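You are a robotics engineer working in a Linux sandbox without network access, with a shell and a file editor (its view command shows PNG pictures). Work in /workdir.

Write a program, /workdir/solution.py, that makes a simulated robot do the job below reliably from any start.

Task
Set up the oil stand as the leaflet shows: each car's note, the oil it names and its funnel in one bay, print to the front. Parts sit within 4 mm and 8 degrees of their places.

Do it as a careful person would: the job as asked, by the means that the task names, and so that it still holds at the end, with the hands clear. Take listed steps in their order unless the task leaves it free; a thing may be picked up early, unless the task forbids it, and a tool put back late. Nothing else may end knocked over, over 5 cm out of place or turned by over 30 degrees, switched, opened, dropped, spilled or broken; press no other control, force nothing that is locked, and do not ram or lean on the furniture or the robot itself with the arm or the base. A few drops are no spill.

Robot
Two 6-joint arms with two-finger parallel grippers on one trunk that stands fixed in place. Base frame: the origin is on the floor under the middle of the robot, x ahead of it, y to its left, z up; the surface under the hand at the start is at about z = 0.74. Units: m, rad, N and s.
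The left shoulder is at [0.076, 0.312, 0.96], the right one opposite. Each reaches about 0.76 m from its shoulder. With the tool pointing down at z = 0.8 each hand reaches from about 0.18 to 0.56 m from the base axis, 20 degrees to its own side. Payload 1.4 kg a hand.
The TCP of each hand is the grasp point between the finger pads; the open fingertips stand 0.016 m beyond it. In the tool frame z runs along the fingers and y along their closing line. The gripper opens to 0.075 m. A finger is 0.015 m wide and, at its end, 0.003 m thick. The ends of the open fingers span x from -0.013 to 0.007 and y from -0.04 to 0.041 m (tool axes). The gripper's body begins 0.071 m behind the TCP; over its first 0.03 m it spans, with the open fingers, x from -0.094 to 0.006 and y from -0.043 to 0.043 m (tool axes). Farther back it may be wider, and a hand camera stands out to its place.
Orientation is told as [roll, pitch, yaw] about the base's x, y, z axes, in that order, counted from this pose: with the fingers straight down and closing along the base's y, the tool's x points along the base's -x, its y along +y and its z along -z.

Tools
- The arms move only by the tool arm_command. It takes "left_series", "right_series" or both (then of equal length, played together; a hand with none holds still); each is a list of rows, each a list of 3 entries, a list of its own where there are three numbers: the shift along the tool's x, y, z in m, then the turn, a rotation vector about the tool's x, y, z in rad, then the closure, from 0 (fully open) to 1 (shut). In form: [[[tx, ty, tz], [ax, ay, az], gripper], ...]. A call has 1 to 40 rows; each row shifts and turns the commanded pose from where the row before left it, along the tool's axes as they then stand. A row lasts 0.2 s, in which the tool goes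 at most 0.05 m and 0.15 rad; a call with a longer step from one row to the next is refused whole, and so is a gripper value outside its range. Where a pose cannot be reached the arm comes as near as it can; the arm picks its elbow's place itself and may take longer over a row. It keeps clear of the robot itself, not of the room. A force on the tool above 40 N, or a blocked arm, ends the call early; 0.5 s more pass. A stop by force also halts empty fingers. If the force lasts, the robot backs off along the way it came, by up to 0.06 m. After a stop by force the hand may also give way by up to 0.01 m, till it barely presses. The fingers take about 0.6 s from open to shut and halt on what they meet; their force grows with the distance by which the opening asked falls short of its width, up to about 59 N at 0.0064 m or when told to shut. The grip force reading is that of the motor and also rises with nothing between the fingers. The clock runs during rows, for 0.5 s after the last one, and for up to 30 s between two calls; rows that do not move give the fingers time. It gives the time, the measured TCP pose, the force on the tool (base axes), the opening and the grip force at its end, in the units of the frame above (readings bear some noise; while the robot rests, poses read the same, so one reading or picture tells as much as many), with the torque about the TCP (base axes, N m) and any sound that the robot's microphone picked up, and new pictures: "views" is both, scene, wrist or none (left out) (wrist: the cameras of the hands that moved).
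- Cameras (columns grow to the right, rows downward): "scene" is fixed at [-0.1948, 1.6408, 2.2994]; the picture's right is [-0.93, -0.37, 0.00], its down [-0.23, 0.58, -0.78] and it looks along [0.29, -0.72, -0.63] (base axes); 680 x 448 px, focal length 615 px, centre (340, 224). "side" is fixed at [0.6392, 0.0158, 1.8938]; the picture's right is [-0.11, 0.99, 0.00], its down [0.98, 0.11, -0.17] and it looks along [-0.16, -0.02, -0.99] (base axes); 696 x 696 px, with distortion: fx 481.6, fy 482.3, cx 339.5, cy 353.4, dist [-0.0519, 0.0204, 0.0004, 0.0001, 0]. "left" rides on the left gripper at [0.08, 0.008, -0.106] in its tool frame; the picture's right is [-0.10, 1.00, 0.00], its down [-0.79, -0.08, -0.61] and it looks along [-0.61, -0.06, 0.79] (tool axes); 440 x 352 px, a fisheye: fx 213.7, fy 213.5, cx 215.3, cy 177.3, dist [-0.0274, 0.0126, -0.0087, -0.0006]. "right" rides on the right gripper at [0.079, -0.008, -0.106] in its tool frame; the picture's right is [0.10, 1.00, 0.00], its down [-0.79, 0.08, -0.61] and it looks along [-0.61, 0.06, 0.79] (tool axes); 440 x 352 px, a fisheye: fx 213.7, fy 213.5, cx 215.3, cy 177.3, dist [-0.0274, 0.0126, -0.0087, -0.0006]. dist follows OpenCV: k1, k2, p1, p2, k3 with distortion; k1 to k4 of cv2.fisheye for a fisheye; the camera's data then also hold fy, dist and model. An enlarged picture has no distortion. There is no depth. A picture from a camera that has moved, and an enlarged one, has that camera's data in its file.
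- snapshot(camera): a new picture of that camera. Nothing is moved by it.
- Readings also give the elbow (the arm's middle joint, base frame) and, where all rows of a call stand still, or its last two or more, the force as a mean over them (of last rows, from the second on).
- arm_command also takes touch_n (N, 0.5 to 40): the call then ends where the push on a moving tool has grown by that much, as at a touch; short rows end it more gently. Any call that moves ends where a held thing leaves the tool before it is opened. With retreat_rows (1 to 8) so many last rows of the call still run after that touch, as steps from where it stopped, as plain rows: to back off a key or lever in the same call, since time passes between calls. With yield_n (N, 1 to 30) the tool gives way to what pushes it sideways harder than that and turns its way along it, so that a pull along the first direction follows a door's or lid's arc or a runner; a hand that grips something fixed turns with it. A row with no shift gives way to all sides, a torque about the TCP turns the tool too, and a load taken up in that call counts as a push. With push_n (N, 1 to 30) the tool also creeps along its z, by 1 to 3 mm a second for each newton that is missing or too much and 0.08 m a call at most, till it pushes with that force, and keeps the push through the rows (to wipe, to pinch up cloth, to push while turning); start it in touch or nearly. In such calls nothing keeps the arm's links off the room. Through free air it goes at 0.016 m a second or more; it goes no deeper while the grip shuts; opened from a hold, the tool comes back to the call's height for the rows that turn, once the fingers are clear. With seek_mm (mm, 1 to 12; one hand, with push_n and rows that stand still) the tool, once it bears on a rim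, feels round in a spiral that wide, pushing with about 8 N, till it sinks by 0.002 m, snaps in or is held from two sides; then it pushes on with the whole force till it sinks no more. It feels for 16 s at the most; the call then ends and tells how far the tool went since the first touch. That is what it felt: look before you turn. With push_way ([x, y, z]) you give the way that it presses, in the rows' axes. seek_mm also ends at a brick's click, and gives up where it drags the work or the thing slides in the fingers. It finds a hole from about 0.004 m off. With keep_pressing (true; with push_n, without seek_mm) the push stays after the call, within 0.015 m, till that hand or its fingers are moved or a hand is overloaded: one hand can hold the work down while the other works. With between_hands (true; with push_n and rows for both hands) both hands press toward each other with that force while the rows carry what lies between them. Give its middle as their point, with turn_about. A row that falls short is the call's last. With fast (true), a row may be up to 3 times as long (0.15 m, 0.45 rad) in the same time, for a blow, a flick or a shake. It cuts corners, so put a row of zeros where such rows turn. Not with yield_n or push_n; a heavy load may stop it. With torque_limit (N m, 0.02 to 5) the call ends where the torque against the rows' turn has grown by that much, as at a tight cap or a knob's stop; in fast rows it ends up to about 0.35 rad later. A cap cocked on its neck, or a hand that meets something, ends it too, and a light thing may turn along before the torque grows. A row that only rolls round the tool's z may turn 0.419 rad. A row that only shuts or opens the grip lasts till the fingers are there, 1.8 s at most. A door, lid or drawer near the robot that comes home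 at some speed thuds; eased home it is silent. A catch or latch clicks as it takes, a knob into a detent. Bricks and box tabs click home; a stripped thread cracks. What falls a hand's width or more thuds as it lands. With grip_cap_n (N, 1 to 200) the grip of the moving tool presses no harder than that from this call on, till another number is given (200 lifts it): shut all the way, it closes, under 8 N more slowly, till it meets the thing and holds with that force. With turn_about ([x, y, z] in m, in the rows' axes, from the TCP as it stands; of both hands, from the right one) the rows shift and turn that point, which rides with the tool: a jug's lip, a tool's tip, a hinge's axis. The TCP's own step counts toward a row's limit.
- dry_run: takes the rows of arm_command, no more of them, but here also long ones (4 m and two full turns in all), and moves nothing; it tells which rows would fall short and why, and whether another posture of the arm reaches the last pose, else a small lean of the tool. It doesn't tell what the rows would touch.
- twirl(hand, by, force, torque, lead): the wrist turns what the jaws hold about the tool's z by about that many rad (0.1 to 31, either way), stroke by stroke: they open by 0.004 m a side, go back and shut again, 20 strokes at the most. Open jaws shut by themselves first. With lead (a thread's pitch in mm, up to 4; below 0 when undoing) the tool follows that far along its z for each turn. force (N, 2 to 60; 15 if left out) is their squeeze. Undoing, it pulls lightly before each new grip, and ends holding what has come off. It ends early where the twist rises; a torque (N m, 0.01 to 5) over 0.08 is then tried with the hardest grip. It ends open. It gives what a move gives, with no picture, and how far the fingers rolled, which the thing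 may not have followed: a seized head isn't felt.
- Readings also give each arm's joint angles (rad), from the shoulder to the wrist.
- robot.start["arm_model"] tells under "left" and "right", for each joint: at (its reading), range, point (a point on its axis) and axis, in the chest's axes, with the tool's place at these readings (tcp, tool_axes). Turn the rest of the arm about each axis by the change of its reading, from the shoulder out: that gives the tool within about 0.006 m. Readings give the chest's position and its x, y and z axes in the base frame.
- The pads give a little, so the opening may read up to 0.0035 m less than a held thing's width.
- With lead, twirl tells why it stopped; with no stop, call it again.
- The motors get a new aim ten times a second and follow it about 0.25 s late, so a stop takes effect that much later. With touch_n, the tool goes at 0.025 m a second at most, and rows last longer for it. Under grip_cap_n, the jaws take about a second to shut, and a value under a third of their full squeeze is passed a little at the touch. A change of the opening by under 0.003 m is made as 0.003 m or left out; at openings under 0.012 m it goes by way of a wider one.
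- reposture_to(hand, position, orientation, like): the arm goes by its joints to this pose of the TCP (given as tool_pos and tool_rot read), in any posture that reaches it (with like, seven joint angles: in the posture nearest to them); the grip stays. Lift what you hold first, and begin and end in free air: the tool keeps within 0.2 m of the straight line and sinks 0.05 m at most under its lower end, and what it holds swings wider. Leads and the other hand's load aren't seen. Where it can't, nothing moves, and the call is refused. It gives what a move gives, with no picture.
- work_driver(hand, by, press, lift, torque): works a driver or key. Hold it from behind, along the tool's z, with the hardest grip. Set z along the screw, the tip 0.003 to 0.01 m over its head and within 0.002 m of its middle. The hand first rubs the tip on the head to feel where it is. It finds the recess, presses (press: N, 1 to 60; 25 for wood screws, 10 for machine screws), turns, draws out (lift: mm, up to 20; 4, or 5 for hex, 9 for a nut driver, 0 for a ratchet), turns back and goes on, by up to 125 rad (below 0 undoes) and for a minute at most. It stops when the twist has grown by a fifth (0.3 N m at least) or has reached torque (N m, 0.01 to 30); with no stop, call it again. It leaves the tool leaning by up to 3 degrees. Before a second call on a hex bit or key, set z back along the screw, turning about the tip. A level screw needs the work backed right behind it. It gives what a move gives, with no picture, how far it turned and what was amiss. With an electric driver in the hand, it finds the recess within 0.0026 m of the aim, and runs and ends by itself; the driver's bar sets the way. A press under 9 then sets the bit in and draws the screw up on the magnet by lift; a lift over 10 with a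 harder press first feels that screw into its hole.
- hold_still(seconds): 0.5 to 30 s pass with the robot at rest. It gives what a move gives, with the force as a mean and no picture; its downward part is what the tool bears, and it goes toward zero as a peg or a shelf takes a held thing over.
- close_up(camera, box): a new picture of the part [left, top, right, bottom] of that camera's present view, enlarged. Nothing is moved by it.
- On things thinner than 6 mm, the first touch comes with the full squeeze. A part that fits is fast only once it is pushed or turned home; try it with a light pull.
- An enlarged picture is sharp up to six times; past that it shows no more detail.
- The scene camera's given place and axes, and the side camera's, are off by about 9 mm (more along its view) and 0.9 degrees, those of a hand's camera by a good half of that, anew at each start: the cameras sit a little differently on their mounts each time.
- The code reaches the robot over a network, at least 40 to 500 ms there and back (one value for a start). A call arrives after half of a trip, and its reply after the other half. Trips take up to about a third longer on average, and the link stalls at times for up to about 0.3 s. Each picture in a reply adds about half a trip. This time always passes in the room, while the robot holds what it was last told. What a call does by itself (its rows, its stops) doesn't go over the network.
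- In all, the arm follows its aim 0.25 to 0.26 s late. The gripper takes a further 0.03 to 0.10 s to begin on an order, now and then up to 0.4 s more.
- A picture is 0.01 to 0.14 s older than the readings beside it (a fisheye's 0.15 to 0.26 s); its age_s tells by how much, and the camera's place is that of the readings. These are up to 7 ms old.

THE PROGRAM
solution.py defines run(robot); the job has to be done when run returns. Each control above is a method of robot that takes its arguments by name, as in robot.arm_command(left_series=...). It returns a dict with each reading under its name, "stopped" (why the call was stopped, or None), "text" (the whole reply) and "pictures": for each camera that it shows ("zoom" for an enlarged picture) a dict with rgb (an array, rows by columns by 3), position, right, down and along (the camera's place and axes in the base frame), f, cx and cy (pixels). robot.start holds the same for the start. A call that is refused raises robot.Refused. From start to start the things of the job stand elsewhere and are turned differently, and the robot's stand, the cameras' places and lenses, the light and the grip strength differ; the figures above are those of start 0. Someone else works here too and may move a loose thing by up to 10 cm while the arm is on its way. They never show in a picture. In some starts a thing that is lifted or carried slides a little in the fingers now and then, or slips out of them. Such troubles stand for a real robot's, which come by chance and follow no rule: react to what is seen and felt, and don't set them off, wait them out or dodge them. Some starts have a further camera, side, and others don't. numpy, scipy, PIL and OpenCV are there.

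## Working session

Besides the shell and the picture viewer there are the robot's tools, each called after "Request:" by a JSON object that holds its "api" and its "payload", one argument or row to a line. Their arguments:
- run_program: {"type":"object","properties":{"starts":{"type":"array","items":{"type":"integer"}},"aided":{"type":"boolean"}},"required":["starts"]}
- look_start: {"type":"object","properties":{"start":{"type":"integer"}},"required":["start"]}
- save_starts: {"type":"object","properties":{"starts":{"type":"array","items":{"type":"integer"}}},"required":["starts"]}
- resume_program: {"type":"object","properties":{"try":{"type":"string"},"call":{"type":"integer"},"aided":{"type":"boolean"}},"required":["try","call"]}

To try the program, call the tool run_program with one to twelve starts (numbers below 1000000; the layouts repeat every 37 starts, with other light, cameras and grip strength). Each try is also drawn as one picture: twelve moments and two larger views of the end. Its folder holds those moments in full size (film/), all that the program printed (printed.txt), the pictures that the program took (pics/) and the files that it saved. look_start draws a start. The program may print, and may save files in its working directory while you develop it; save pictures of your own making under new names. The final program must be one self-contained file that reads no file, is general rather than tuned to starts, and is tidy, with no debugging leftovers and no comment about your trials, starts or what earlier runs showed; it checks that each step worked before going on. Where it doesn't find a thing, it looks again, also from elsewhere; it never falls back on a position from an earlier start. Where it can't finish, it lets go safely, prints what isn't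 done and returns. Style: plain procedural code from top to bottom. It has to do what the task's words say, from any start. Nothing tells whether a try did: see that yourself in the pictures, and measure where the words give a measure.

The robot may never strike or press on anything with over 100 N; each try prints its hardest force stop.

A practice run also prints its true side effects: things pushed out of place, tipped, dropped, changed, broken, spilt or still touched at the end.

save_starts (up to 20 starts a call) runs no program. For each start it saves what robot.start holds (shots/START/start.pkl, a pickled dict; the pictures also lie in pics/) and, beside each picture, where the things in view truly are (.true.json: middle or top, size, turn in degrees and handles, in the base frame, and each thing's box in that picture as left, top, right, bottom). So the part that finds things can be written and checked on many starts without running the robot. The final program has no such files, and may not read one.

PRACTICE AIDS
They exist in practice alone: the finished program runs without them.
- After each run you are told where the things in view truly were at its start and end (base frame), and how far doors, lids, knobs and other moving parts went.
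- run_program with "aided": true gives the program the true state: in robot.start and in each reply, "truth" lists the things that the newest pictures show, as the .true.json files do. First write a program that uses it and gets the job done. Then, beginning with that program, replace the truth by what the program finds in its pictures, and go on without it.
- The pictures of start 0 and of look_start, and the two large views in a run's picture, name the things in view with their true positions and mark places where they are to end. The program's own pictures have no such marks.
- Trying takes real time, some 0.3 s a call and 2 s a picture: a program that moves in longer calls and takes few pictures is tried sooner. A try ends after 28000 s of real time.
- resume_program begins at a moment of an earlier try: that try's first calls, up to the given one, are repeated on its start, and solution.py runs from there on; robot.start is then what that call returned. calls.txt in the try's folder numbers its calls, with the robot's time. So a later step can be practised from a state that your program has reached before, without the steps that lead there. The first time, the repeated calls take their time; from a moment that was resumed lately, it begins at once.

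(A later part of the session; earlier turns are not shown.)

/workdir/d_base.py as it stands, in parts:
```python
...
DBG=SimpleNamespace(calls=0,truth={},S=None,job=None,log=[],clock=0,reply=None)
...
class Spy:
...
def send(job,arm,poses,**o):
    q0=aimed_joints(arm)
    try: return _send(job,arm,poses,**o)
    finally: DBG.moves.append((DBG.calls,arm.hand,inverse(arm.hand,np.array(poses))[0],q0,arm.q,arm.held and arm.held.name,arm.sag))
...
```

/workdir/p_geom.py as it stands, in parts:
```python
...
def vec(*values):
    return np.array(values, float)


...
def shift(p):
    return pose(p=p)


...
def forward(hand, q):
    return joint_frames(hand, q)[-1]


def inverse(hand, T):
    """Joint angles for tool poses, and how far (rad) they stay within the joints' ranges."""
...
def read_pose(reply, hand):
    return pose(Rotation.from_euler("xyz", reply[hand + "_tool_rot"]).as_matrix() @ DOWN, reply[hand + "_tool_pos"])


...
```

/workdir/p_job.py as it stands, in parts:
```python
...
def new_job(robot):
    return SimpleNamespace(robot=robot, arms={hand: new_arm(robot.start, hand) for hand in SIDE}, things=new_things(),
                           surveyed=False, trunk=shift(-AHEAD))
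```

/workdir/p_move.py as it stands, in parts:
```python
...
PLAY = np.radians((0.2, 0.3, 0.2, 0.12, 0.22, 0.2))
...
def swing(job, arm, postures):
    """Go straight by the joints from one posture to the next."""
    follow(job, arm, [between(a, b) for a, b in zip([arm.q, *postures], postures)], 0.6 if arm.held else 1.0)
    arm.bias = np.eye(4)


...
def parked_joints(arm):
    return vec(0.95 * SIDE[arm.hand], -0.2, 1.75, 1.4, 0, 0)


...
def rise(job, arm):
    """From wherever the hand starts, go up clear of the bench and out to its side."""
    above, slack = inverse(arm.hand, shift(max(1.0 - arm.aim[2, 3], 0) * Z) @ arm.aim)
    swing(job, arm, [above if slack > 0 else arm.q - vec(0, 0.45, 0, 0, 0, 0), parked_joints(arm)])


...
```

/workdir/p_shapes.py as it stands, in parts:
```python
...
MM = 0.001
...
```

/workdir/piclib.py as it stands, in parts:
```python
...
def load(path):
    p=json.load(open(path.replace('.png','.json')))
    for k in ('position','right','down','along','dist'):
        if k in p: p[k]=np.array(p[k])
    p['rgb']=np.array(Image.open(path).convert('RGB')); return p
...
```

```bash
cd /workdir && cat t_dev.py t3.py; cat runs/018_start0/printed.txt; ls runs/018_start0
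```

```text
import pickle,glob,json,time,sys
from PIL import Image
np.set_printoptions(precision=2,suppress=True,linewidth=170)
def draw(pic,items=(),scale=2,others=(),mask=False,pts=(),gamma=1):
    im=cv2.resize(pic.rgb,None,fx=scale,fy=scale,interpolation=cv2.INTER_CUBIC)
    if gamma!=1: im=((im/255.)**gamma*255).astype('u1')
    if mask:
        m=cv2.resize(pic.free,im.shape[1::-1],interpolation=cv2.INTER_NEAREST); im[m==0,2]=np.maximum(im[m==0,2],110)
    def dots(uv,col,r=13):
        for u in uv: cv2.circle(im,tuple(np.round(((u+.5)*scale-.5)*16).astype(int).tolist()),r,col,-1,cv2.LINE_AA,4)
    for form,T,col in items: dots(seen_edges(pic,form,T,others)[1],col)
    for P,col in pts: dots(project(pic,P),col,20)
    return im
def label(im,t):
    cv2.putText(im,t,(3,14),0,0.45,(0,0,0),3);cv2.putText(im,t,(3,14),0,0.45,(255,255,0),1); return im
def sheet(ims,cols=2,out='v/a.png'):
    h=max(i.shape[0] for i in ims);w=max(i.shape[1] for i in ims); cols=min(cols,len(ims))
    o=np.zeros((h*((len(ims)+cols-1)//cols),w*cols,3),'u1')
    for k,i in enumerate(ims): o[h*(k//cols):,w*(k%cols):][:i.shape[0],:i.shape[1]]=i
    Image.fromarray(o).save('/workdir/'+out)
def mmdeg(T):
    d=unstep(T); return np.concatenate([d[...,:3]*1e3,np.degrees(d[...,3:])],-1)
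def true_things(tr,S=None):
    if S is None:
        n=tr['orange oil note']['centre']; S=vec(n[0]+0.0255,n[1]-0.215,0.74)
    out={}
    for name,t in tr.items():
        c=vec(*t['centre'])-S; w=name.split()
        if name=='drip tray': k='drip tray'
        elif name=='funnel rail': k='funnel rail'
        elif w[-1]=='note': k=w[0]+' note'
        elif name.endswith('oil bottle'): k=w[1]+' bottle'
        elif w[-1]=='funnel': k=w[1]+' funnel'
        else: continue
        if w[-1]=='funnel':
            sx=0.04*(1 if t['yaw']>90 else -1)*0; ax=unit(vec(0,-0.987,0.16)); T=shift([c[0],-0.163,0.0055])@turn(X,np.pi/2-0.16)@turn(Z,np.pi)
        else: T=shift(c-t['size'][2]/2*Z)@turn(Z,np.radians(t['yaw']+90))
        out[k]=T
    out['note rack']=shift([-.0255,.215,0]); out['red bottle']=shift([.21,.262,0])
    return out,S
def box_pts(T,s,n=40):
    P=[]
    for ax in range(3):
        for a in (-1,1):
            for b in (-1,1):
                q=np.zeros((n,3)); q[:,ax]=np.linspace(-1,1,n); q[:,(ax+1)%3]=a; q[:,(ax+2)%3]=b; P.append(s[:3]+q*s[3:6])
    return apply(T,np.vstack(P))
def surveys(): return [(d,pickle.load(open(d,'rb'))) for d in sorted(glob.glob('runs/01[12]_start*/survey.pkl'))]
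def rect(p,T,us,vs,ax=(1,2),at=0):
    U,V=np.meshgrid(us,vs); P=np.full(U.shape+(3,),float(at)); P[...,ax[0]]=U; P[...,ax[1]]=V
    return cv2.remap(p.rgb,project(p,apply(T,P*MM)).astype('f4'),None,cv2.INTER_CUBIC)
def job_of(D):
    job=SimpleNamespace(arms=D['arms'],things=new_things(),surveyed=True); job.trunk=trunk_pose(job); return job
def ideal(s):
    import truthlib
    tt,S=true_things(truthlib.truth(s)); st=truthlib.start(s)
    job=SimpleNamespace(arms={h:new_arm(st,h) for h in SIDE},things=new_things(),surveyed=True,trunk=shift(-S))
    for a in job.arms.values(): a.model[:3]=AHEAD-S
    for k,T in tt.items(): job.things[k].T=T
    if len(tt)<13: print('missing',set(job.things)-set(tt))
    return job,S
def gdesc(thing,G):
    return 'yaw %.0f lean %.0f y %.0f'%(np.degrees(np.arctan2(-G[0,1],G[1,1])),np.degrees(np.arcsin(-G[2,0])),apply(G,vec(0,0,.016)[None])[0,1]*1e3)
def why(job,t,T,opening,sel=None):
    K=HANDLING[t.kind]; names=['bench','rig','shelf','leaf','leaf0','leaf2','leaf20','stand','beam']+[o.name for o in job.things.values() if o.T is not None and o is not t]
    for arm in job.arms.values():
        tools=T@K.grasps; h=clear_height(t,T)
        q,sl=joints_for(arm,np.array([tools,tools@shift(-STAND_OFF*Z),shift(h*Z)@tools]))
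        for k in range(len(tools)):
            if sel and not sel(K.grasps[k],k): continue
            if sl[:,k].min()<-.15: continue
            b=arm_balls(arm,q[:,k],hand_balls(opening)); g=np.array([gaps([B],b) for B in scenery(job,t)]); tip=np.r_[np.zeros(13,bool),hand_balls(opening)[:,2]>-.025]
            out=''
            for m in (tip,~tip):
                gg=np.where(m,g,1); i=np.unravel_index(gg.argmin(),gg.shape); out+=' | %.1f %s w%d %s'%(gg.min()*1e3,names[i[0]],i[1],i[2] if i[2]<13 else (hand_balls(opening)[i[2]-13]*1e3).round())
            print(arm.hand[0],gdesc(t,K.grasps[k]),'slack',sl[:,k],np.degrees(q[0,k]).round(),out)
def all_surveys():
    out=[]
    for d,D in surveys():
        job=job_of(D); job.pics=D['pics']
        for k,T in true_things(D['truth'])[0].items(): job.things[k].T=T
        out.append((d,job))
    for d in sorted(glob.glob('runs/*/surveyed.pkl')): out.append((d,SimpleNamespace(**pickle.load(open(d,'rb')))))
    return out
def logs(p,c):
    r,g,b=np.moveaxis(np.log(c/p.bench+.05),-1,0); return np.stack([r-g,b-g,g],-1)
names=sys.argv[1].split(',')
def show(s,t,m,tag=''):
    if m is None: print('%2d %-13s %s NONE'%(s,t.name,tag)); return
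    print('%2d %-13s %s cost %.1f'%(s,t.name,tag,m.cost),np.array(m.parts).round(1),m.arm.hand[0],gdesc(t,m.grasp),'from',mmdeg(t.T)[[0,1,5]].round(),'to',mmdeg(m.target)[[0,1,5]].round(),'%.1fs'%(time.time()-t0))
for s in map(int,sys.argv[2:]) if len(sys.argv)>2 else range(37):
    job,S=ideal(s)
    for t in job.things.values():
        if t.goal is None: continue
        if t.name=='orange funnel' and 'bottle' in names:
            for b in job.things.values():
                if b.kind=='bottle' and b.goal is not None:
                    t0=time.time(); later=foresee(job,b); c=grasp_costs(later,b,b.T,.052).min(); c0=grasp_costs(job,b,b.T,.052).min()
                    if c>c0+0.5 and c>1.2:
                        m=plan_move(job,b,later); show(s,b,m,'early(%.1f %.1f)'%(c0,c))
                        if m: b.T=m.target
        if t.kind in names:
            for n in range(5):
                t0=time.time()
                far,ang=apart(t.T,t.goal)
                if far<.005 and ang<.05: break
                m=plan_twist(job,t) if far<.005 else plan_move(job,t); show(s,t,m)
                if m is None: break
                t.T=m.target
        t.T=t.goal
 27    82 survey    grey bottle   m 0.61/0.61/1307 at [135.7 -28.   72.9] r [   0.    -0.  -127.5] true [135.5 -28.   73. ] yaw 142.0 size [ 58.  42. 146.]
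 27    82 survey    blue bottle   m 0.58/0.71/951 at [ 73.4 226.6  72.9] r [   0.    -0.  -166.5] true [ 72.5 225.   73. ] yaw 108.0 size [ 58.  42. 146.]
 27    82 survey    green bottle  m 0.59/0.59/847 at [ 279.1 -303.9   72.9] r [  0.    0.  -71.1] true [ 279.5 -304.    73. ] yaw -165.0 size [ 58.  42. 146.]
 27    82 survey    red bottle    m 0.55/0.59/1018 at [209.7 263.1  72.9] r [ 0.  -0.  -2.4] 
 27    82 survey    orange funnel m 0.64/0.67/1115 at [  12.  -236.1   31.2] r [  -2.6  115.1 -135.8] true [   9.5 -232.    20. ] yaw 33.0 size [ 66.  56. 142.]
 27    82 survey    blue funnel   m 0.73/0.73/913 at [  96.  -236.2   31.1] r [  -2.4  115.2 -135.9] true [  94.5 -232.    20. ] yaw 33.0 size [ 66.  56. 142.]
 27    82 survey    green funnel  m 0.70/0.79/1015 at [ -86.9 -236.1   31.2] r [  -2.3 -115.2  136. ] true [ -85.5 -232.    20. ] yaw 147.0 size [ 66.  56. 142.]
 27    82 survey    note rack     m 0.59/0.63/716 at [-25.7 215.8   6.9] r [  -0.    -0.  -179.9] 
 27    82 survey    funnel rail   m 0.73/0.73/1954 at [-209.2 -125.8    6.3] r [0.  0.  9.7] true [-209.5 -125.     6. ] yaw -81.0 size [266.  40.  12.]
 27    82 survey    drip tray     m 0.62/0.62/987 at [-192.3  156.     9. ] r [  0.   -0.  166.6] true [-191.5  156.     9. ] yaw -104.0 size [205.  49.  18.]
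PLAN drip tray cost 1.9 [0.  0.5 1.4] right yaw 90 lean 30 y -29 to [49.5  0.  11.7  0.  -3.   0. ]
 30   108 pre-grasp drip tray     m 0.34/0.34/62 at [-191.2  155.6    9. ] r [  0.    0.  -14.1] true [-191.5  156.     9. ] yaw -104.0 size [205.  49.  18.]
      glide 31 [0.1 1.8 1.9] [0.04, 0.04, -0.08, -0.17, -0.04, 0.12]
      glide 32 [1.1 0.8 0.7] [0.04, 0.11, -0.08, 0.23, -0.04, 0.12]
      glide 33 [-0.9  0.1  0.4] [0.04, 0.11, -0.08, 0.23, -0.04, 0.12]
      glide 34 [-1.4  1.5 -1.4] [0.04, 0.11, 0.01, -0.08, -0.04, 0.12]
      glide 35 [ 0.2 -0.9 -2. ] [0.04, -0.19, 0.15, -0.27, -0.04, 0.12]
      glide 36 [ 0.6  0.1 -1. ] [0.04, -0.38, 0.24, -0.27, 0.07, -0.07]
      glide 37 [-0.8 -0.7  2.7] [0.04, 0.16, -0.05, -0.5, 0.01, -0.23]
      glide 38 [0.5 1.  0.4] [0.04, 0.16, -0.05, -0.74, 0.01, -0.23]
      glide 39 [1.8 3.2 1.3] [0.04, 0.01, 0.35, -0.58, 0.01, -0.09]
 40   121 gripped   drip tray     miss [ 0.6  1.2 -0.9] [ 0.4 -0.3 -0. ] w 2.4 F [ 1.6  2.3 -0.3] g 59
      glide 41 [-3.4 -7.  -9.6] [0.04, -0.6, -0.6, -0.5, 0.01, -0.09]
 42   123 in hand   drip tray     m 0.73/0.82/38 at [-196.9  143.6   19.9] r [ -3.8   0.3 -15.2] d [ 2.1  0.5 -4.8  1.3  2.1  0.5] stand 0.65 true [-197.5  147.    20. ] yaw -104.0 size [205.  49.  18.]
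 44   143 in hand   drip tray     m 0.09/0.61/16 at [52.3 -2.6 66.2] r [ 0.5 -4.2 -2.2] d [-0.3 -2.2 -3.2  0.9 -1.   1.4] stand 0.64 true [47.5  1.  65. ] yaw -89.0 size [205.  49.  18.]
      glide 45 [ 2.8 -1.4  0.9] [-0.12, -0.22, 0.16, -0.59, 0.76, 0.03]
      glide 46 [-2.7 -2.2 -8.2] [0.0, -0.96, 0.16, -0.62, 0.62, 0.03]
      glide 47 [-1.   0.9  1.4] [0.0, -0.96, 0.16, -0.93, 0.6, 0.03]
      glide 48 [-0.1 -2.5 -1.6] [0.0, -0.95, -0.38, -0.62, 0.6, 0.15]
      glide 49 [1.3 1.8 4.1] [0.0, -0.66, -0.38, -0.62, 0.6, 0.15]
      glide 50 [-0.8 -2.8 -3.1] [0.0, -0.66, -0.64, -0.5, 0.6, 0.15]
      glide 51 [0.3 2.1 1.7] [0.0, -0.66, -0.64, -0.5, 0.6, 0.33]
 52   154 in hand   drip tray     m 0.12/0.69/13 at [50.6  1.5 48. ] r [ 1.8 -2.4 -0.2] d [-1.4 -0.1 -0.7 -0.6 -1.7  0.5] stand 0.67 true [49.5  2.  48. ] yaw -89.0 size [205.  49.  18.]
      glide 53 [ 1.1 -0.   1.7] [0.0, -0.66, 0.29, -0.9, 0.6, 0.33]
      glide 54 [-1.  -0.9 -3.3] [0.0, -0.87, 0.29, -0.9, 0.6, 0.33]
      glide 55 [1.4 0.  1.8] [0.0, -1.08, 0.69, -1.18, 0.6, 0.21]
      glide 56 [-1.2 -1.1 -2.9] [0.0, -1.08, 0.47, -1.14, 0.6, 0.09]
      glide 57 [-1.9 -0.2 -1.3] [0.0, -0.79, -0.84, -0.46, 0.6, 0.09]
      glide 58 [4.  0.8 5.7] [0.0, -0.79, 0.94, -1.32, 0.6, 0.09]
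      glide 59 [-2.8 -0.6 -6. ] [0.0, -0.79, 0.02, -0.76, 0.6, 0.09]
 60   163 in hand   drip tray     m 0.37/0.75/17 at [46.4 -0.2 38.2] r [ 0.7 -3.4 -0.3] d [-0.5 -0.2 -0.5  1.  -0.9 -0.2] stand 0.65 true [44.5  1.  39. ] yaw -89.0 size [205.  49.  18.]
      glide 61 [ 1.4  0.7 -0.1] [0.0, -0.79, 0.68, -0.83, 0.51, 0.27]
      glide 62 [-2.4 -1.1 -4. ] [0.0, -1.12, 0.68, -1.13, 0.51, 0.27]
      glide 63 [ 0.8 -1.2  0.7] [0.0, -1.17, 0.68, -1.38, 0.55, 0.16]
      glide 64 [-1.   0.4 -3.9] [0.0, -1.17, -0.27, -0.55, 0.55, 0.0]
      glide 65 [2.8 2.3 7.5] [-0.08, -1.17, 1.25, -1.31, 0.55, 0.0]
      glide 66 [ 0.1 -0.2  3.1] [-0.08, -1.14, 1.16, -1.31, 0.55, 0.0]
 66   172 hover     drip tray     miss [ 0.1 -0.2  3.1] [ 0.  -0.2  0. ] w 2.7 F [ 3.3  2.  -1.4] g 36
      glide 67 [1.3 2.2 2.9] [-0.08, -1.14, 1.16, -1.31, 0.55, 0.0]
 67   173 down      drip tray     miss [1.3 2.2 0.9] [ 0.7 -0.7 -0.3] w 2.7 F [1.7 0.4 0.7] g 36
 68   174 in hand   drip tray     m 0.17/0.75/12 at [50.5  1.8 24. ] r [ 1.5 -3.4 -0.1] d [-0.3  0.3 -1.4 -0.4 -0.9 -0. ] stand 0.75 true [49.5  3.  23. ] yaw -89.0 size [205.  49.  18.]
      glide 70 [2.7 1.  2.6] [-0.08, -1.12, 0.32, -0.13, 0.5, 0.0]
 71   179 set       drip tray     m 0.46/0.96/26 at [48.3 -0.9 18. ] r [-2.7 -2.8  0.6] true [49.5  3.  22. ] yaw -90.0 size [205.  49.  18.]
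PLAN funnel rail cost 2.1 [0.4 0.5 1.3] right yaw -90 lean -30 y -31 to [ 49.5   0.  108.9   0.   -4.    0. ]
 74   192 pre-grasp funnel rail   m 0.91/0.91/160 at [-209.5 -125.3    6.3] r [0.  0.  9.4] true [-209.5 -125.     6. ] yaw -81.0 size [266.  40.  12.]
      glide 75 [ 0.7 -0.7  2.9] [0.2, -0.04, 0.12, -0.4, 0.31, -0.35]
      glide 76 [-0.2  1.8  0.3] [0.2, -0.0, 0.12, -0.4, 0.13, -0.35]
      glide 77 [-0.3 -0.2 -0.1] [0.19, -0.0, 0.12, -0.4, 0.13, -0.19]
      glide 78 [-1.6  0.7 -0.7] [0.19, -0.0, 0.12, -0.34, 0.13, -0.22]
      glide 79 [-0.4 -0.6 -0.3] [0.19, -0.0, -0.02, -0.2, 0.1, -0.22]
      glide 80 [-1.   0.2  0. ] [0.19, -0.0, -0.02, -0.32, 0.1, -0.4]
      glide 81 [ 1.4 -0.4  0.2] [0.19, -0.0, -0.02, -0.39, 0.1, -0.4]
      glide 82 [ 1.2  0.9 -0.1] [0.19, -0.0, 0.04, -0.24, 0.1, -0.19]
 83   204 gripped   funnel rail   miss [ 0.3  1.1 -0.5] [ 0.1 -0.3  0. ] w 39.4 F [-0.1 -0.6  0.8] g 46
      glide 84 [ 0.1 -0.2 -2.8] [0.19, -0.54, -0.14, 0.65, 0.09, -0.19]
 85   206 in hand   funnel rail   m 0.87/0.95/99 at [-209.  -125.2   26.8] r [-0.  -1.4  9.9] d [ 1.6 -0.2 -1.7 -0.7 -0.2 -1. ] stand 0.84 true [-209.5 -125.    25. ] yaw -80.0 size [266.  40.  12.]
 87   215 in hand   funnel rail   m 0.72/0.95/99 at [ 44.7  -4.4 151.8] r [-1.4 -3.1 -0.1] d [-0.   0.1 -0.   0.3 -0.   0.2] stand 0.70 true [ 43.5  -5.  151. ] yaw -90.0 size [266.  40.  12.]
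      glide 88 [-0.5  0.8 -3.6] [0.19, -0.62, 1.25, -1.57, 1.21, -0.19]
      glide 89 [ 1.2 -0.5 -5.9] [0.19, -0.83, 0.73, -0.6, 1.24, -0.12]
      glide 90 [-3.   1.3 -2.7] [0.19, -0.79, -1.05, 0.21, 1.24, -0.12]
      glide 91 [ 0.1 -0.9  6. ] [0.19, -0.21, -1.05, 0.06, 1.24, -0.12]
      glide 92 [-0.9  1.6 -0.9] [0.19, -0.21, -1.01, -0.05, 1.22, -0.12]
      glide 93 [ 1.2 -0.6  0.3] [0.19, -0.37, -0.73, -0.05, 1.14, -0.12]
      glide 94 [-1.4  0.4 -1.1] [0.19, -0.37, -1.31, 0.38, 1.0, -0.12]
 95   226 in hand   funnel rail   m 0.81/0.95/99 at [ 47.2   1.3 135.7] r [-0.  -3.5 -0. ] d [ 0.1 -0.  -0.2  0.3 -0.1  0.2] stand 0.69 true [ 46.5   1.  134. ] yaw -90.0 size [266.  40.  12.]
      glide 96 [ 0.1 -0.5  1. ] [0.19, -0.37, -1.31, 0.22, 0.98, -0.12]
 97   228 in hand   funnel rail   m 0.81/0.94/99 at [ 48.1   0.9 137.9] r [ 0.3 -3.4  0.1] d [-0.   0.1  0.   0.5 -0.   0.3] stand 0.69 true [ 47.5   1.  136. ] yaw -90.0 size [266.  40.  12.]
      glide 98 [-0.6  1.9  1.6] [0.15, -0.62, -0.37, -0.54, 0.98, -0.04]
      glide 99 [0.8 0.4 3. ] [0.14, -0.65, 0.28, -0.9, 0.98, -0.0]
      glide 100 [ 0.5  1.1 -1.3] [0.14, -0.78, 0.76, -0.92, 0.98, -0.0]
      glide 101 [-0.5 -0.5 -4.3] [0.13, -0.78, -0.47, 0.19, 1.13, -0.0]
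      glide 102 [-1.7  0.7  3.2] [0.13, -0.24, -0.8, 0.18, 1.16, -0.0]
      glide 103 [-0.7 -0.2  1.2] [0.13, 0.14, -1.23, 0.18, 1.16, -0.0]
103   236 hover     funnel rail   miss [-0.7 -0.2  1.2] [-0.   0.1 -0.1] w 39.4 F [ 0.   0.1 -0.5] g 46
      glide 104 [ 0.7 -0.   2. ] [0.13, 0.14, -1.23, 0.18, 1.16, -0.0]
104   237 down      funnel rail   miss [ 0.7 -0.   0. ] [-0.  -0.1 -0. ] w 39.4 F [-2.  -0.7  2.4] g 45
105   238 in hand   funnel rail   m 0.84/0.90/99 at [ 50.2   0.2 115.3] r [ 0.1 -4.8  0. ] d [-0.3  0.1  0.3 -0.6  0.1 -0.3] stand 0.69 true [ 49.5   0.  115. ] yaw -90.0 size [266.  40.  12.]
      glide 107 [0.5 2.5 3.7] [0.13, 0.16, -2.3, 1.48, 0.42, -0.0]
108   243 set       funnel rail   m 0.89/0.89/153 at [ 50.4  -0.3 116. ] r [-0.1 -4.6 -0. ] true [ 49.5   0.  114. ] yaw -90.0 size [266.  40.  12.]
calls.txt
end.pkl
film
film.png
log.pkl
moves.pkl
pics
printed.txt
solution.py
surveyed.pkl
```

```bash
cd /workdir && cat d_b.py; ls runs | tr '\n' ' '; grep -v glide runs/018_start2/printed.txt | cut -c1-220 | tail -22; sed -n 28,45p runs/018_start0/calls.txt | cut -c1-200
```

```text
np.set_printoptions(precision=2,suppress=True,linewidth=190)
def run(robot):
    job=DBG.job=new_job(Spy(robot)); arm=job.arms['left']; out=[]
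    q0=vec(-0.53,0.75,0.95,1.04,-0.2,-1.05); T=forward('left',q0); print(T[:3,3])
    rise(job,arm); follow(job,arm,[aimed_joints(arm),vec(-0.53,0,1.5,1.04,-0.2,-0.5),q0]); print(np.degrees(arm.q-q0))
    r=job.robot.reposture_to(hand='left',position=T[:3,3].tolist(),orientation=Rotation.from_matrix(T[:3,:3]@DOWN).as_euler('xyz').tolist()); print(r['text'][:200], r['clock'])
    arm.aim=T
    def go(tag,Q):
        r=send(job,arm,forward('left',np.array(Q))); out.append((tag,Q[-1],arm.q,inverse('left',read_pose(r,'left'))[0],r['clock']))
    for i in range(5): go('rest',[q0])
    d=np.radians(0.12)*vec(1,1,-1,1,1,1)
    for i in list(range(1,13))+list(range(11,-13,-1))+list(range(-11,1)): go('stair',[q0+i*d])
    for n in (2,8):
      for i in range(6):
        e=vec(1,-1,1,1,1,1)*np.radians(2)
        go('away',[q0+e/2,q0+e]); go('back%d'%n,[q0+e*(1-t)**2 for t in np.linspace(0,1,n+1)[1:]]); go('rest',[q0])
    pickle.dump(out,open('out.pkl','wb'))
003_start0 004_start2 005_start17 005_start22 005_start36 005_start8 007_start2 007_start27 007_start6 008_start0 009_start2 009_start6 010_start0 010_start1 011_start0 012_start1 012_start16 012_start17 012_start24 012_start27 012_start3 012_start40 012_start7 013_start0 013_start2 014_start2 015_start2 016_start2 017_start2 018_start0 018_start2 PLAN drip tray cost 1.7 [0.1 0.7 0.9] left yaw -90 lean 15 y 39 to [49.5  0.  11.7  0.  -3.   0. ]
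 31   113 pre-grasp drip tray     m 0.72/0.74/64 at [-134.6  109.5    8.9] r [ 0.  -0.  10.6] true [-135.5  108.     9. ] yaw -80.0 size [205.  49.  18.]
 38   121 gripped   drip tray     miss [ 0.6  0.1 -0.5] [ 0.2 -0.2 -0. ] w 2.5 F [ 0.1  0.  -0.5] g 51
 40   123 in hand   drip tray     m 0.55/0.87/51 at [-138.7  112.2   27.4] r [ 0.5  1.9 10.9] d [-0.1 -0.1 -1.9  1.  -0.1 -0.6] stand 0.77 true [-139.5  111.    27. ] yaw -80.0 size [205.  49.  18.]
 42   131 in hand   drip tray     m 0.51/0.72/34 at [48.5  5.  57.9] r [ 2.6 -1.7 -0. ] d [ 1.   0.2 -3.   1.2  2.2 -0.1] stand 0.70 true [48.5  2.  57. ] yaw -90.0 size [205.  49.  18.]
 50   139 in hand   drip tray     m 0.59/0.81/31 at [49.   0.7 47.5] r [-2.  -4.1 -0.6] d [-0.6 -0.8 -0.4 -0.8 -2.2  0.9] stand 0.70 true [49.5 -1.  45. ] yaw -90.0 size [205.  49.  18.]
 53   142 in hand   drip tray     m 0.56/0.80/33 at [48.6 -1.5 44.2] r [-1.5 -3.4  0.2] d [-0.7 -0.3  1.  -0.5 -1.7 -0.1] stand 0.71 true [49.5 -2.  41. ] yaw -90.0 size [205.  49.  18.]
 59   149 hover     drip tray     miss [ 0.2 -2.2  4.6] [-0.  -0.1 -0.2] w 2.5 F [-3.1  1.7 -0.4] g 51
 60   150 down      drip tray     miss [ 4.2 -2.7  6.6] [-0.9 -0.8  0. ] w 2.5 F [-2.2  1.2  1.2] g 52
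 61   151 in hand   drip tray     m 0.46/0.75/27 at [53.5 -3.5 30. ] r [ 1.1 -5.2 -0.3] d [ 1.3  0.2 -0.8 -1.1  2.2  0.6] stand 0.65 true [53.5 -6.  27. ] yaw -90.0 size [205.  49.  18.]
 64   155 set       drip tray     m 0.36/0.60/44 at [48.6  0.6 16.9] r [-2.2 -2.9 -0.3] true [54.5 -5.  25. ] yaw -90.0 size [205.  49.  18.]
PLAN funnel rail cost 0.6 [0.  0.4 0.2] left yaw -90 lean 40 y 19 to [ 49.5   0.  108.4   0.    0.    0. ]
 67   162 pre-grasp funnel rail   m 0.91/0.91/135 at [-221.8  -59.5    6.3] r [ 0.   0.  -2.5] true [-222.5  -59.     6. ] yaw -92.0 size [266.  40.  12.]
 75   171 gripped   funnel rail   miss [-0.3  0.7 -0.7] [ 0.  -0.3 -0.1] w 39.2 F [-0.3 -0.2  0.9] g 52
 77   174 in hand   funnel rail   m 0.86/0.93/107 at [-226.4  -54.8   22.4] r [ 1.2  1.5 -2.2] d [-0.4  0.1 -0.3  0.1 -0.1 -0.7] stand 0.61 true [-226.5  -55.    22. ] yaw -92.0 size [266.  40.  12.]
 79   181 in hand   funnel rail   m 0.79/0.87/108 at [ 50.5   0.  151.6] r [ 0.2 -0.1 -0.1] d [-0.  -0.1  0.1  0.1 -0.   0. ] stand 0.00 true [ 49.5  -1.  151. ] yaw -90.0 size [266.  40.  12.]
 87   190 in hand   funnel rail   m 0.75/0.89/108 at [ 49.   -1.4 135.1] r [-0.1 -0.1  0. ] d [ 0.   0.1 -0.  -0.2  0.   0.1] stand 0.10 true [ 49.5  -1.  135. ] yaw -90.0 size [266.  40.  12.]
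 95   199 in hand   funnel rail   m 0.77/0.89/108 at [ 48.7  -1.3 135.6] r [ 0.1  0.3 -0.2] d [-0.  -0.   0.   0.1  0.   0. ] stand 0.11 true [ 49.5   0.  135. ] yaw -90.0 size [266.  40.  12.]
101   206 hover     funnel rail   miss [-0.5 -2.5  0.4] [-0.   0.  -0.1] w 39.2 F [-2.8  1.  -0.4] g 51
102   207 down      funnel rail   miss [0.6 0.6 0.1] [-0.2  0.1 -0.1] w 39.2 F [-0.1 -0.5  3. ] g 51
103   208 in hand   funnel rail   m 0.83/0.93/95 at [ 49.8   0.5 114.5] r [-0.2  0.1 -0.2] d [-0.  -0.2  0.1  0.1  0.   0.1] stand 0.19 true [ 49.5   0.  114. ] yaw -90.0 size [266.  40.  12.]
106   213 set       funnel rail   m 0.93/0.93/118 at [ 49.5   0.8 113.7] r [-0.1  0.4 -0.1] true [ 49.5   0.  114. ] yaw -90.0 size [266.  40.  12.]
28 102.2 s arm_command
29 106.6 s arm_command
30 107.6 s arm_command
31 109.2 s arm_command
32 110.4 s arm_command
33 111.6 s arm_command
34 113.0 s arm_command
35 114.3 s arm_command
36 115.6 s arm_command
37 117.0 s arm_command
38 118.2 s arm_command
39 119.5 s arm_command
40 120.8 s arm_command
41 122.3 s arm_command
42 123.3 s arm_command
43 142.2 s arm_command
44 143.2 s arm_command
45 144.9 s arm_command
```

```bash
cd /workdir && python - <<'E'
import pickle,numpy as np
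np.set_printoptions(precision=2,suppress=True,linewidth=190)
for s in (0,2):
    M=pickle.load(open(f'runs/018_start{s}/moves.pkl','rb'))
    for c,h,Q,q0,q,held,sag in M:
        if len(Q)>6 or c in(40,66,103,59,101): print(s,c,h,len(Q),np.degrees(q).round(0),'aim-q',np.degrees(Q[-1]-q),'dir',np.sign(Q[-1]-Q[-min(3,len(Q))]).astype(int),held)
E
```

```text
0 1 left 14 [ 54. -11. 100.  80.   0.   0.] aim-q [ 0.26 -0.36  0.26 -0.01 -0.35  0.2 ] dir [ 1 -1  1 -1 -1  1] None
0 2 right 14 [-55. -12. 100.  80.   0.   0.] aim-q [-0.03 -0.19  0.26 -0.18  0.12 -0.37] dir [-1 -1  1 -1  1 -1] None
0 3 left 17 [-37.   8.  86.  70.   6.  19.] aim-q [-0.18  0.74 -0.65 -0.15  0.14  0.05] dir [-1  1 -1 -1  1  1] None
0 5 left 12 [ -7.  16.  91.  57. -32. -45.] aim-q [ 0.38  0.57 -0.17 -0.16 -0.67 -0.37] dir [ 1  1  1 -1 -1 -1] None
0 7 left 11 [ 26. -29. 148.  21. -45. -66.] aim-q [-0.27 -0.65  0.19 -0.09 -0.02  0.53] dir [ 1 -1  1 -1 -1 -1] None
0 9 left 23 [ -55.   26.   85.   55.   28. -105.] aim-q [-0.17  0.07 -0.11  0.17  0.16 -0.06] dir [-1  1 -1  1  1 -1] None
0 11 left 30 [-76.   4. 105.  68.  44.  70.] aim-q [-0.25 -0.44  0.46 -0.17  0.34  0.31] dir [-1 -1  1  1  1  1] None
0 13 left 21 [  2. -17. 121.  76. -20.  75.] aim-q [ 0.2  -0.21  0.21  0.21 -0.36  0.03] dir [ 1 -1  1  1 -1  1] None
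0 15 left 14 [ 54. -11. 100.  81.  -0.   0.] aim-q [ 0.26  0.01  0.35 -0.19  0.35 -0.17] dir [ 1  1 -1  1  1 -1] None
0 16 right 17 [ 37.   9.  86.  70.  -6. -19.] aim-q [ 0.24  0.4  -0.36 -0.27 -0.04 -0.28] dir [ 1  1 -1 -1 -1 -1] None
0 18 right 12 [  9.   5. 116.  20.  24.  43.] aim-q [ 0.05  0.11 -0.16 -0.29  0.09 -0.1 ] dir [-1 -1  1 -1  1  1] None
0 20 right 10 [-6. 36. 67. 58. 25. 71.] aim-q [-0.25  0.8  -1.02  0.69  0.36  0.32] dir [-1  1 -1  1  1  1] None
0 22 right 29 [-13.  39.  67.  72.  48. -59.] aim-q [-0.26  0.34 -0.06  0.31  0.47  0.09] dir [-1  1  1  1  1 -1] None
0 24 right 14 [-59.   3. 117.  79.  42.  21.] aim-q [-0.24  0.07 -0.26  0.19 -0.18  0.26] dir [-1 -1  1  1 -1  1] None
0 26 right 20 [ -2. -35. 131.  42.  15.  38.] aim-q [ 0.24 -0.45  0.57 -0.46 -0.26  0.08] dir [ 1 -1  1 -1 -1  1] None
0 29 right 18 [58. 38. 98. 13.  8. 20.] aim-q [ 0.15  0.09 -0.28 -0.05 -0.24 -0.05] dir [ 1  1 -1 -1 -1 -1] None
0 40 right 1 [59. 46. 93.  9.  7. 18.] aim-q [-0.   -0.23 -0.08 -0.06  0.13 -0.01] dir [0 0 0 0 0 0] None
0 43 right 24 [25. 65. 42. 54. 27. 66.] aim-q [-0.32  0.22 -1.28  0.12  0.98  0.09] dir [-1  1 -1 -1  1 -1] drip tray
0 59 right 3 [25. 68. 42. 53. 28. 67.] aim-q [ 0.12 -1.07 -0.18 -0.64  0.6   0.07] dir [ 1 -1  1 -1  1 -1] drip tray
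0 66 right 3 [25. 70. 35. 58. 27. 68.] aim-q [-0.24 -0.84  0.96 -1.33  0.65  0.09] dir [-1 -1  1 -1  1  1] drip tray
0 70 right 7 [22. 66. 42. 57. 28. 70.] aim-q [-0.13 -0.82  0.12 -0.01  0.28  0.12] dir [-1 -1 -1  1  1  1] None
0 73 right 36 [ -0.  27. 129.  27.  29. -75.] aim-q [-0.08 -0.17 -0.18  0.22  0.09 -0.08] dir [-1 -1  1 -1 -1 -1] None
0 86 right 30 [  16.   65.   31.   70.   27. -105.] aim-q [ 0.32  0.85 -2.03  0.7   0.88 -0.26] dir [ 1  1 -1  1 -1 -1] funnel rail
0 101 right 2 [  16.   63.   40.   61.   27. -105.] aim-q [-0.07 -0.71 -0.67  0.31  1.35 -0.06] dir [-1 -1  1 -1  1 -1] funnel rail
0 103 right 2 [  16.   63.   39.   62.   27. -105.] aim-q [-0.07  0.44 -1.43  0.1   1.26 -0.06] dir [-1  1 -1 -1  1 -1] funnel rail
0 107 right 7 [  14.   61.   39.   65.   29. -102.] aim-q [-0.03  0.46 -2.5   1.6   0.2   0.06] dir [-1 -1 -1  1  1  1] None
2 1 left 17 [ 54. -11. 100.  80.   0.   0.] aim-q [ 0.54 -0.47  0.66 -0.29 -0.23 -0.49] dir [ 1 -1  1 -1 -1 -1] None
2 2 right 14 [-54. -12. 100.  80.   0.  -0.] aim-q [-0.26 -0.19  0.37 -0.18  0.12 -0.09] dir [-1 -1  1 -1  1 -1] None
2 3 left 17 [-37.   9.  86.  69.   6.  19.] aim-q [-0.18  0.23 -0.13 -0.1   0.15  0.05] dir [-1  1 -1 -1  1  1] None
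2 5 left 15 [-24.   5.  91.  63.  -6. -61.] aim-q [ 0.23 -0.3   0.19 -0.22 -0.3  -0.37] dir [ 1 -1  1 -1 -1 -1] None
2 7 left 8 [  2.  24.  75.  71. -32. -57.] aim-q [ 0.28  0.61 -0.69  0.36 -0.42  0.09] dir [ 1  1 -1  1 -1  1] None
2 9 left 23 [ -58.   32.   67.   63.   17. -110.] aim-q [-0.27  0.17 -0.04 -0.02  0.42 -0.19] dir [-1  1 -1 -1  1 -1] None
2 11 left 38 [-47.  38.  63.  74.  19.  78.] aim-q [ 0.04  0.26  0.22 -0.34  0.28  0.57] dir [ 1  1 -1  1  1  1] None
2 13 left 8 [-55.   0. 105.  65.  24.  86.] aim-q [-0.04  0.02  0.21 -0.44  0.43  0.15] dir [-1 -1  1 -1  1  1] None
2 15 left 20 [ 54. -11. 100.  80.   0.   0.] aim-q [ 0.24 -0.45  0.16 -0.09 -0.19 -0.02] dir [ 1 -1 -1  1 -1 -1] None
2 16 right 17 [ 37.   9.  85.  70.  -6. -19.] aim-q [ 0.07 -0.23  0.55 -0.5  -0.04  0.06] dir [ 1  1 -1 -1 -1 -1] None
2 18 right 21 [-23.  29.  71.  66.  51. 102.] aim-q [-0.13  0.69 -0.7   0.21  0.24  0.42] dir [-1  1 -1 -1  1  1] None
2 20 right 11 [-23.   4. 100.  63.  32.  55.] aim-q [-0.16 -0.27  0.19  0.12 -0.37 -0.08] dir [ 1 -1  1 -1 -1 -1] None
2 22 right 21 [  0.  -5. 107.  62.  30. -61.] aim-q [ 0.11 -0.09  0.35 -0.15 -0.09 -0.25] dir [ 1 -1  1 -1 -1 -1] None
2 24 right 28 [ 38. -30. 126.  59.  -9.  40.] aim-q [-0.12 -0.01  0.39 -0.15 -0.06  0.37] dir [ 1 -1  1 -1 -1  1] None
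2 26 right 11 [22. 25. 81. 60. -7. 82.] aim-q [-0.17  0.33  0.02 -0.26  0.18  0.14] dir [-1  1 -1  1  1  1] None
2 29 right 31 [-54. -12. 100.  80.   0.   0.] aim-q [-0.31 -0.05  0.16 -0.08  0.08 -0.15] dir [-1 -1  1  1  1 -1] None
2 30 left 27 [-28.  15. 128.  28. -13. -52.] aim-q [-0.34  0.45  0.35 -0.84 -0.05 -0.2 ] dir [-1  1  1 -1 -1 -1] None
2 40 left 1 [-30.  21. 128.  23. -13. -50.] aim-q [ 0.07 -0.53 -0.4  -0.72 -0.11 -0.1 ] dir [0 0 0 0 0 0] drip tray
2 41 left 23 [-29.  60.  53.  58. -13. -61.] aim-q [ 0.09  0.12 -0.84 -0.48  0.32 -0.02] dir [ 1  1 -1  1  1 -1] drip tray
2 59 left 2 [-30.  63.  49.  59. -12. -60.] aim-q [ 0.   -0.2  -0.86 -0.33 -0.37 -0.  ] dir [-1  1 -1  1 -1 -1] drip tray
2 63 left 7 [-28.  59.  53.  59. -14. -61.] aim-q [ 0.1  -0.37 -0.55  0.16 -0.21 -0.28] dir [ 1 -1  1  1 -1 -1] None
2 66 left 15 [-46.  20. 133.  -3. -30. -39.] aim-q [-0.14  0.05  0.05 -0.59 -0.25  0.09] dir [-1 -1  1 -1 -1  1] None
2 78 left 28 [-22.  58.  38.  67. -38. -64.] aim-q [ 0.15  0.13 -0.82 -0.18 -0.72 -0.17] dir [ 1  1 -1  1 -1 -1] funnel rail
2 101 left 2 [-22.  58.  43.  62. -38. -64.] aim-q [ 0.12 -0.28 -0.52 -0.27 -0.61 -0.32] dir [-1 -1  1 -1 -1 -1] funnel rail
2 103 left 1 [-22.  58.  48.  58. -39. -64.] aim-q [ 0.08  0.14  0.24 -0.98 -0.32 -0.11] dir [0 0 0 0 0 0] funnel rail
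2 105 left 7 [-19.  55.  45.  65. -40. -67.] aim-q [ 0.2  -0.65 -0.19  0.17 -0.19 -0.22] dir [ 1 -1 -1  1 -1 -1] None
```

```bash
cd /workdir && cat > d_b.py <<'E'
np.set_printoptions(precision=2,suppress=True,linewidth=190)
def run(robot):
    job=DBG.job=new_job(Spy(robot)); out=[]
    for arm in job.arms.values(): rise(job,arm)
    for hand,q0 in (('right',(25,42,38,80,27,68)),('left',(-28,0,120,48,-13,-52))):
        arm=job.arms[hand]; q0=np.radians(q0); T=forward(hand,q0); print(hand,T[:3,3])
        swing(job,arm,[vec(q0[0],-0.1,1.5,1.2,0,0),q0]); send(job,arm,[T])
        def go(tag,P):
            r=send(job,arm,P); out.append((hand,tag,q0,arm.q,(read_pose(r,hand)-T)[:3,3]*1e3))
        def up(*h): return [shift(x*MM*Z)@T for x in h]
        rng=np.random.default_rng(0)
        for i in range(8):
            send(job,arm,[shift(rng.normal(size=3)*.005)@T]); go('above',up(8,16,16,12,8,4,1,0))
        for i in range(8):
            send(job,arm,[shift(rng.normal(size=3)*.005)@T]); go('above0',up(8,16,16,12,8,4,1,0,0,0,0))
        for i in range(8):
            send(job,arm,[shift(rng.normal(size=3)*.005)@T]); go('slow',up(8,16,16,*np.linspace(15,0,25)))
        for n in (1,2):
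          for i in range(8):
            send(job,arm,[shift(rng.normal(size=3)*.005)@T])
            A=np.repeat([(-1)**k*a for k,a in enumerate(np.linspace(2.5,0,11))],n)
            go('dither%d'%n,forward(hand,q0+A[:,None]*PLAY*vec(1,1,-1,1,1,1)))
        for i in range(8): go('tiny',up(0.05,0))
        swing(job,arm,[vec(q0[0],-0.1,1.5,1.2,0,0),parked_joints(arm)])
    pickle.dump(out,open('out.pkl','wb'))
E
./mk sol d_base.py d_b.py
```

```text
(no output)
```

Request:
{"api": "run_program", "payload": {
  "starts": [2]
}}

```text
start 2: the program crashed; ended at 91 s after 44 calls; force stops 0; side effects: none; picture: runs/019_start2/film.png
truly, at the start (base frame, m): drip tray middle [0.35, 0.108, 0.749], turned -80.0 degrees; funnel rail middle [0.263, -0.059, 0.746], turned -92.0 degrees; orange oil note middle [0.46, 0.215, 0.768], turned -90.0 degrees; small grey oil bottle middle [0.613, -0.103, 0.813], turned 12.0 degrees; small orange funnel middle [0.495, -0.232, 0.76], turned 33.0 degrees; blue oil note middle [0.418, 0.215, 0.768], turned -90.0 degrees; small blue oil bottle middle [0.609, 0.01, 0.813], turned -99.0 degrees; small blue funnel middle [0.58, -0.232, 0.76], turned 33.0 degrees; green oil note middle [0.502, 0.215, 0.768], turned -90.0 degrees; small green oil bottle middle [0.706, -0.282, 0.813], turned -22.0 degrees; small green funnel middle [0.4, -0.232, 0.76], turned 147.0 degrees; measuring glass middle [0.27, -0.446, 0.782], turned -90.0 degrees; measuring glass middle [0.335, -0.446, 0.782], turned -90.0 degrees; measuring glass middle [0.27, -0.378, 0.782], turned -90.0 degrees; measuring glass middle [0.335, -0.378, 0.782], turned -90.0 degrees; yellow timer middle [0.333, -0.565, 0.766], turned -90.0 degrees
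truly, at the end (base frame, m): drip tray middle [0.35, 0.108, 0.749], turned -80.0 degrees; funnel rail middle [0.263, -0.059, 0.746], turned -92.0 degrees; orange oil note middle [0.46, 0.215, 0.768], turned -90.0 degrees; small grey oil bottle middle [0.613, -0.103, 0.813], turned 12.0 degrees; small orange funnel middle [0.495, -0.232, 0.76], turned 33.0 degrees; blue oil note middle [0.418, 0.215, 0.768], turned -90.0 degrees; small blue oil bottle middle [0.609, 0.01, 0.813], turned -99.0 degrees; small blue funnel middle [0.58, -0.232, 0.76], turned 33.0 degrees; green oil note middle [0.502, 0.215, 0.768], turned -90.0 degrees; small green oil bottle middle [0.706, -0.282, 0.813], turned -22.0 degrees; small green funnel middle [0.4, -0.232, 0.76], turned 147.0 degrees; oil stand leaflet middle [0.799, 0.006, 0.873], turned -90.0 degrees; spray bottle middle [0.559, 0.57, 1.083], turned -70.0 degrees; red flow cup middle [0.477, -0.378, 0.771], turned -90.0 degrees; orange flow cup middle [0.409, -0.378, 0.771], turned -90.0 degrees
right [ 0.49 -0.06  1.03]
Traceback (most recent call last):
  File "solution.py", line 1372, in run
    send(job,arm,[shift(rng.normal(size=3)*.005)@T]); go('slow',up(8,16,16,*np.linspace(15,0,25)))
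                                                      ~~^^^^^^^^^^^^^^^^^^^^^^^^^^^^^^^^^^^^^^^^^^
  File "solution.py", line 1364, in go
    r=send(job,arm,P); out.append((hand,tag,q0,arm.q,(read_pose(r,hand)-T)[:3,3]*1e3))
  File "solution.py", line 1346, in send
    try: return _send(job,arm,poses,**o)
                ~~~~~^^^^^^^^^^^^^^^^^^^
  File "solution.py", line 819, in send
    raise Setback(f"the {arm.hand} arm ended early: {reply['stopped'] or 'out of reach'}")
<run_path>.Setback: the right arm ended early: out of reach
```

```bash
cd /workdir && cat > t4.py <<'E'
q0=np.radians((25,42,38,80,27,68)); T=forward('right',q0)
for h in (0,8,16,20): q,s=inverse('right',shift(h*MM*Z)@T); print(h,np.degrees(q),s)
E
./mk t4.py; sed -i 's/(25,42,38,80,27,68)/(25,44,44,68,27,68)/' d_b.py; ./mk sol d_base.py d_b.py
```

```text
0 [25. 42. 38. 80. 27. 68.] 0.13873659840453634
8 [25.   44.06 32.3  83.64 27.   68.  ] 0.07515550522600756
16 [25.   47.6  23.59 88.81 27.   68.  ] -0.015060640686997973
20 [25.   52.05 13.76 94.19 27.   68.  ] -0.11322307329790315
```

Request:
{"api": "run_program", "payload": {
  "starts": [2]
}}

```text
start 2: the program ran to its end; ended at 419 s after 184 calls; force stops 0; side effects: none; picture: runs/020_start2/film.png
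truly, at the start (base frame, m): drip tray middle [0.35, 0.108, 0.749], turned -80.0 degrees; funnel rail middle [0.263, -0.059, 0.746], turned -92.0 degrees; orange oil note middle [0.46, 0.215, 0.768], turned -90.0 degrees; small grey oil bottle middle [0.613, -0.103, 0.813], turned 12.0 degrees; small orange funnel middle [0.495, -0.232, 0.76], turned 33.0 degrees; blue oil note middle [0.418, 0.215, 0.768], turned -90.0 degrees; small blue oil bottle middle [0.609, 0.01, 0.813], turned -99.0 degrees; small blue funnel middle [0.58, -0.232, 0.76], turned 33.0 degrees; green oil note middle [0.502, 0.215, 0.768], turned -90.0 degrees; small green oil bottle middle [0.706, -0.282, 0.813], turned -22.0 degrees; small green funnel middle [0.4, -0.232, 0.76], turned 147.0 degrees; measuring glass middle [0.27, -0.446, 0.782], turned -90.0 degrees; measuring glass middle [0.335, -0.446, 0.782], turned -90.0 degrees; measuring glass middle [0.27, -0.378, 0.782], turned -90.0 degrees; measuring glass middle [0.335, -0.378, 0.782], turned -90.0 degrees; yellow timer middle [0.333, -0.565, 0.766], turned -90.0 degrees
truly, at the end (base frame, m): drip tray middle [0.35, 0.108, 0.749], turned -80.0 degrees; funnel rail middle [0.263, -0.059, 0.746], turned -92.0 degrees; orange oil note middle [0.46, 0.215, 0.768], turned -90.0 degrees; small grey oil bottle middle [0.613, -0.103, 0.813], turned 12.0 degrees; small orange funnel middle [0.495, -0.232, 0.76], turned 33.0 degrees; blue oil note middle [0.418, 0.215, 0.768], turned -90.0 degrees; small blue oil bottle middle [0.609, 0.01, 0.813], turned -99.0 degrees; small blue funnel middle [0.58, -0.232, 0.76], turned 33.0 degrees; green oil note middle [0.502, 0.215, 0.768], turned -90.0 degrees; small green oil bottle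 middle [0.706, -0.282, 0.813], turned -22.0 degrees; small green funnel middle [0.4, -0.232, 0.76], turned 147.0 degrees; measuring glass middle [0.27, -0.446, 0.782], turned -90.0 degrees; measuring glass middle [0.27, -0.378, 0.782], turned -90.0 degrees; measuring glass middle [0.335, -0.446, 0.782], turned -90.0 degrees; dial thermometer middle [0.337, -0.659, 0.791], turned -90.0 degrees; measuring glass middle [0.335, -0.378, 0.782], turned -90.0 degrees
right [ 0.52 -0.04  0.99]
left [0.31 0.16 0.91]
```

```bash
cd /workdir && python - <<'E'
import pickle,numpy as np
np.set_printoptions(precision=2,suppress=True,linewidth=190)
O=pickle.load(open('runs/020_start2/out.pkl','rb'))
for h in ('right','left'):
  for tag in ('above','above0','slow','dither1','dither2','tiny'):
    R=[o for o in O if o[0]==h and o[1]==tag]
    c=np.array([o[4] for o in R]); j=np.degrees([o[3]-o[2] for o in R])
    print(h,tag.ljust(8),'mean',c.mean(0),'sd',c.std(0),' joints mean',j.mean(0),'sd',j.std(0))
    if tag in('tiny','dither2'): print(c.T)
E
```

```text
right above    mean [ 0.22  0.81 -1.54] sd [0.55 0.58 1.14]  joints mean [ 0.07  0.34 -0.3   0.1  -0.03 -0.07] sd [0.1  0.13 0.27 0.19 0.02 0.2 ]
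right above0   mean [ 0.26  2.18 -1.57] sd [0.7  0.61 0.32]  joints mean [ 0.23  0.55 -0.64  0.17 -0.05 -0.26] sd [0.12 0.15 0.22 0.13 0.06 0.09]
right slow     mean [2.79 6.17 5.27] sd [1.65 1.69 3.57]  joints mean [ 0.49  2.88 -6.36  3.15 -0.21 -0.54] sd [0.14 1.32 3.17 1.64 0.09 0.12]
right dither1  mean [5.54 8.71 7.38] sd [0.6  0.4  1.09]  joints mean [  0.7    5.92 -12.47   6.44  -0.3   -0.82] sd [0.05 0.39 0.8  0.41 0.12 0.11]
right dither2  mean [4.32 8.43 7.67] sd [0.78 0.6  1.62]  joints mean [  0.7    5.61 -12.04   6.41  -0.32  -0.84] sd [0.06 0.77 1.48 0.79 0.12 0.08]
[[3.52 4.42 4.82 5.62 4.52 3.82 4.82 3.02]
 [8.16 9.86 8.26 8.66 7.96 8.26 8.56 7.76]
 [4.77 8.67 9.57 7.27 7.57 5.57 8.97 8.97]]
right tiny     mean [3.02 7.8  8.87] sd [0.   0.05 0.  ]  joints mean [ 0.73  4.13 -9.51  4.99 -0.43 -0.91] sd [0. 0. 0. 0. 0. 0.]
[[3.02 3.02 3.02 3.02 3.02 3.02 3.02 3.02]
 [7.76 7.76 7.76 7.76 7.76 7.86 7.86 7.86]
 [8.87 8.87 8.87 8.87 8.87 8.87 8.87 8.87]]
left above    mean [ 0.71 -0.67  2.23] sd [0.41 0.82 0.35]  joints mean [-0.02 -0.14 -0.38  0.29 -0.05 -0.04] sd [0.13 0.08 0.13 0.09 0.1  0.11]
left above0   mean [ 0.83 -1.14  1.63] sd [0.41 0.28 0.46]  joints mean [-0.06 -0.01 -0.34  0.16 -0.14 -0.01] sd [0.06 0.09 0.09 0.08 0.05 0.11]
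left slow     mean [ 2.53 -0.49  0.45] sd [1.01 1.02 0.73]  joints mean [ 0.25  0.34 -0.44 -0.01 -0.26 -0.34] sd [0.24 0.14 0.09 0.12 0.03 0.24]
left dither1  mean [ 3.71  1.67 -2.3 ] sd [0.55 0.5  0.69]  joints mean [ 0.68  0.89 -0.37 -0.15 -0.21 -0.73] sd [0.14 0.1  0.15 0.18 0.06 0.12]
left dither2  mean [ 5.02  2.28 -1.05] sd [0.52 0.37 0.55]  joints mean [ 0.9   0.95 -0.76  0.11 -0.22 -0.91] sd [0.08 0.08 0.12 0.15 0.11 0.09]
[[ 4.05  4.45  4.75  5.45  5.15  5.55  5.25  5.55]
 [ 2.05  2.15  2.25  1.65  2.45  2.15  2.95  2.65]
 [-1.32 -1.62 -1.32 -0.62 -1.72 -0.12 -0.42 -1.22]]
left tiny     mean [ 5.57  2.63 -1.22] sd [0.04 0.03 0.  ]  joints mean [ 0.9   1.09 -0.88  0.13 -0.11 -0.83] sd [0. 0. 0. 0. 0. 0.]
[[ 5.55  5.55  5.55  5.55  5.55  5.55  5.65  5.65]
 [ 2.65  2.65  2.65  2.65  2.65  2.65  2.65  2.55]
 [-1.22 -1.22 -1.22 -1.22 -1.22 -1.22 -1.22 -1.22]]
```

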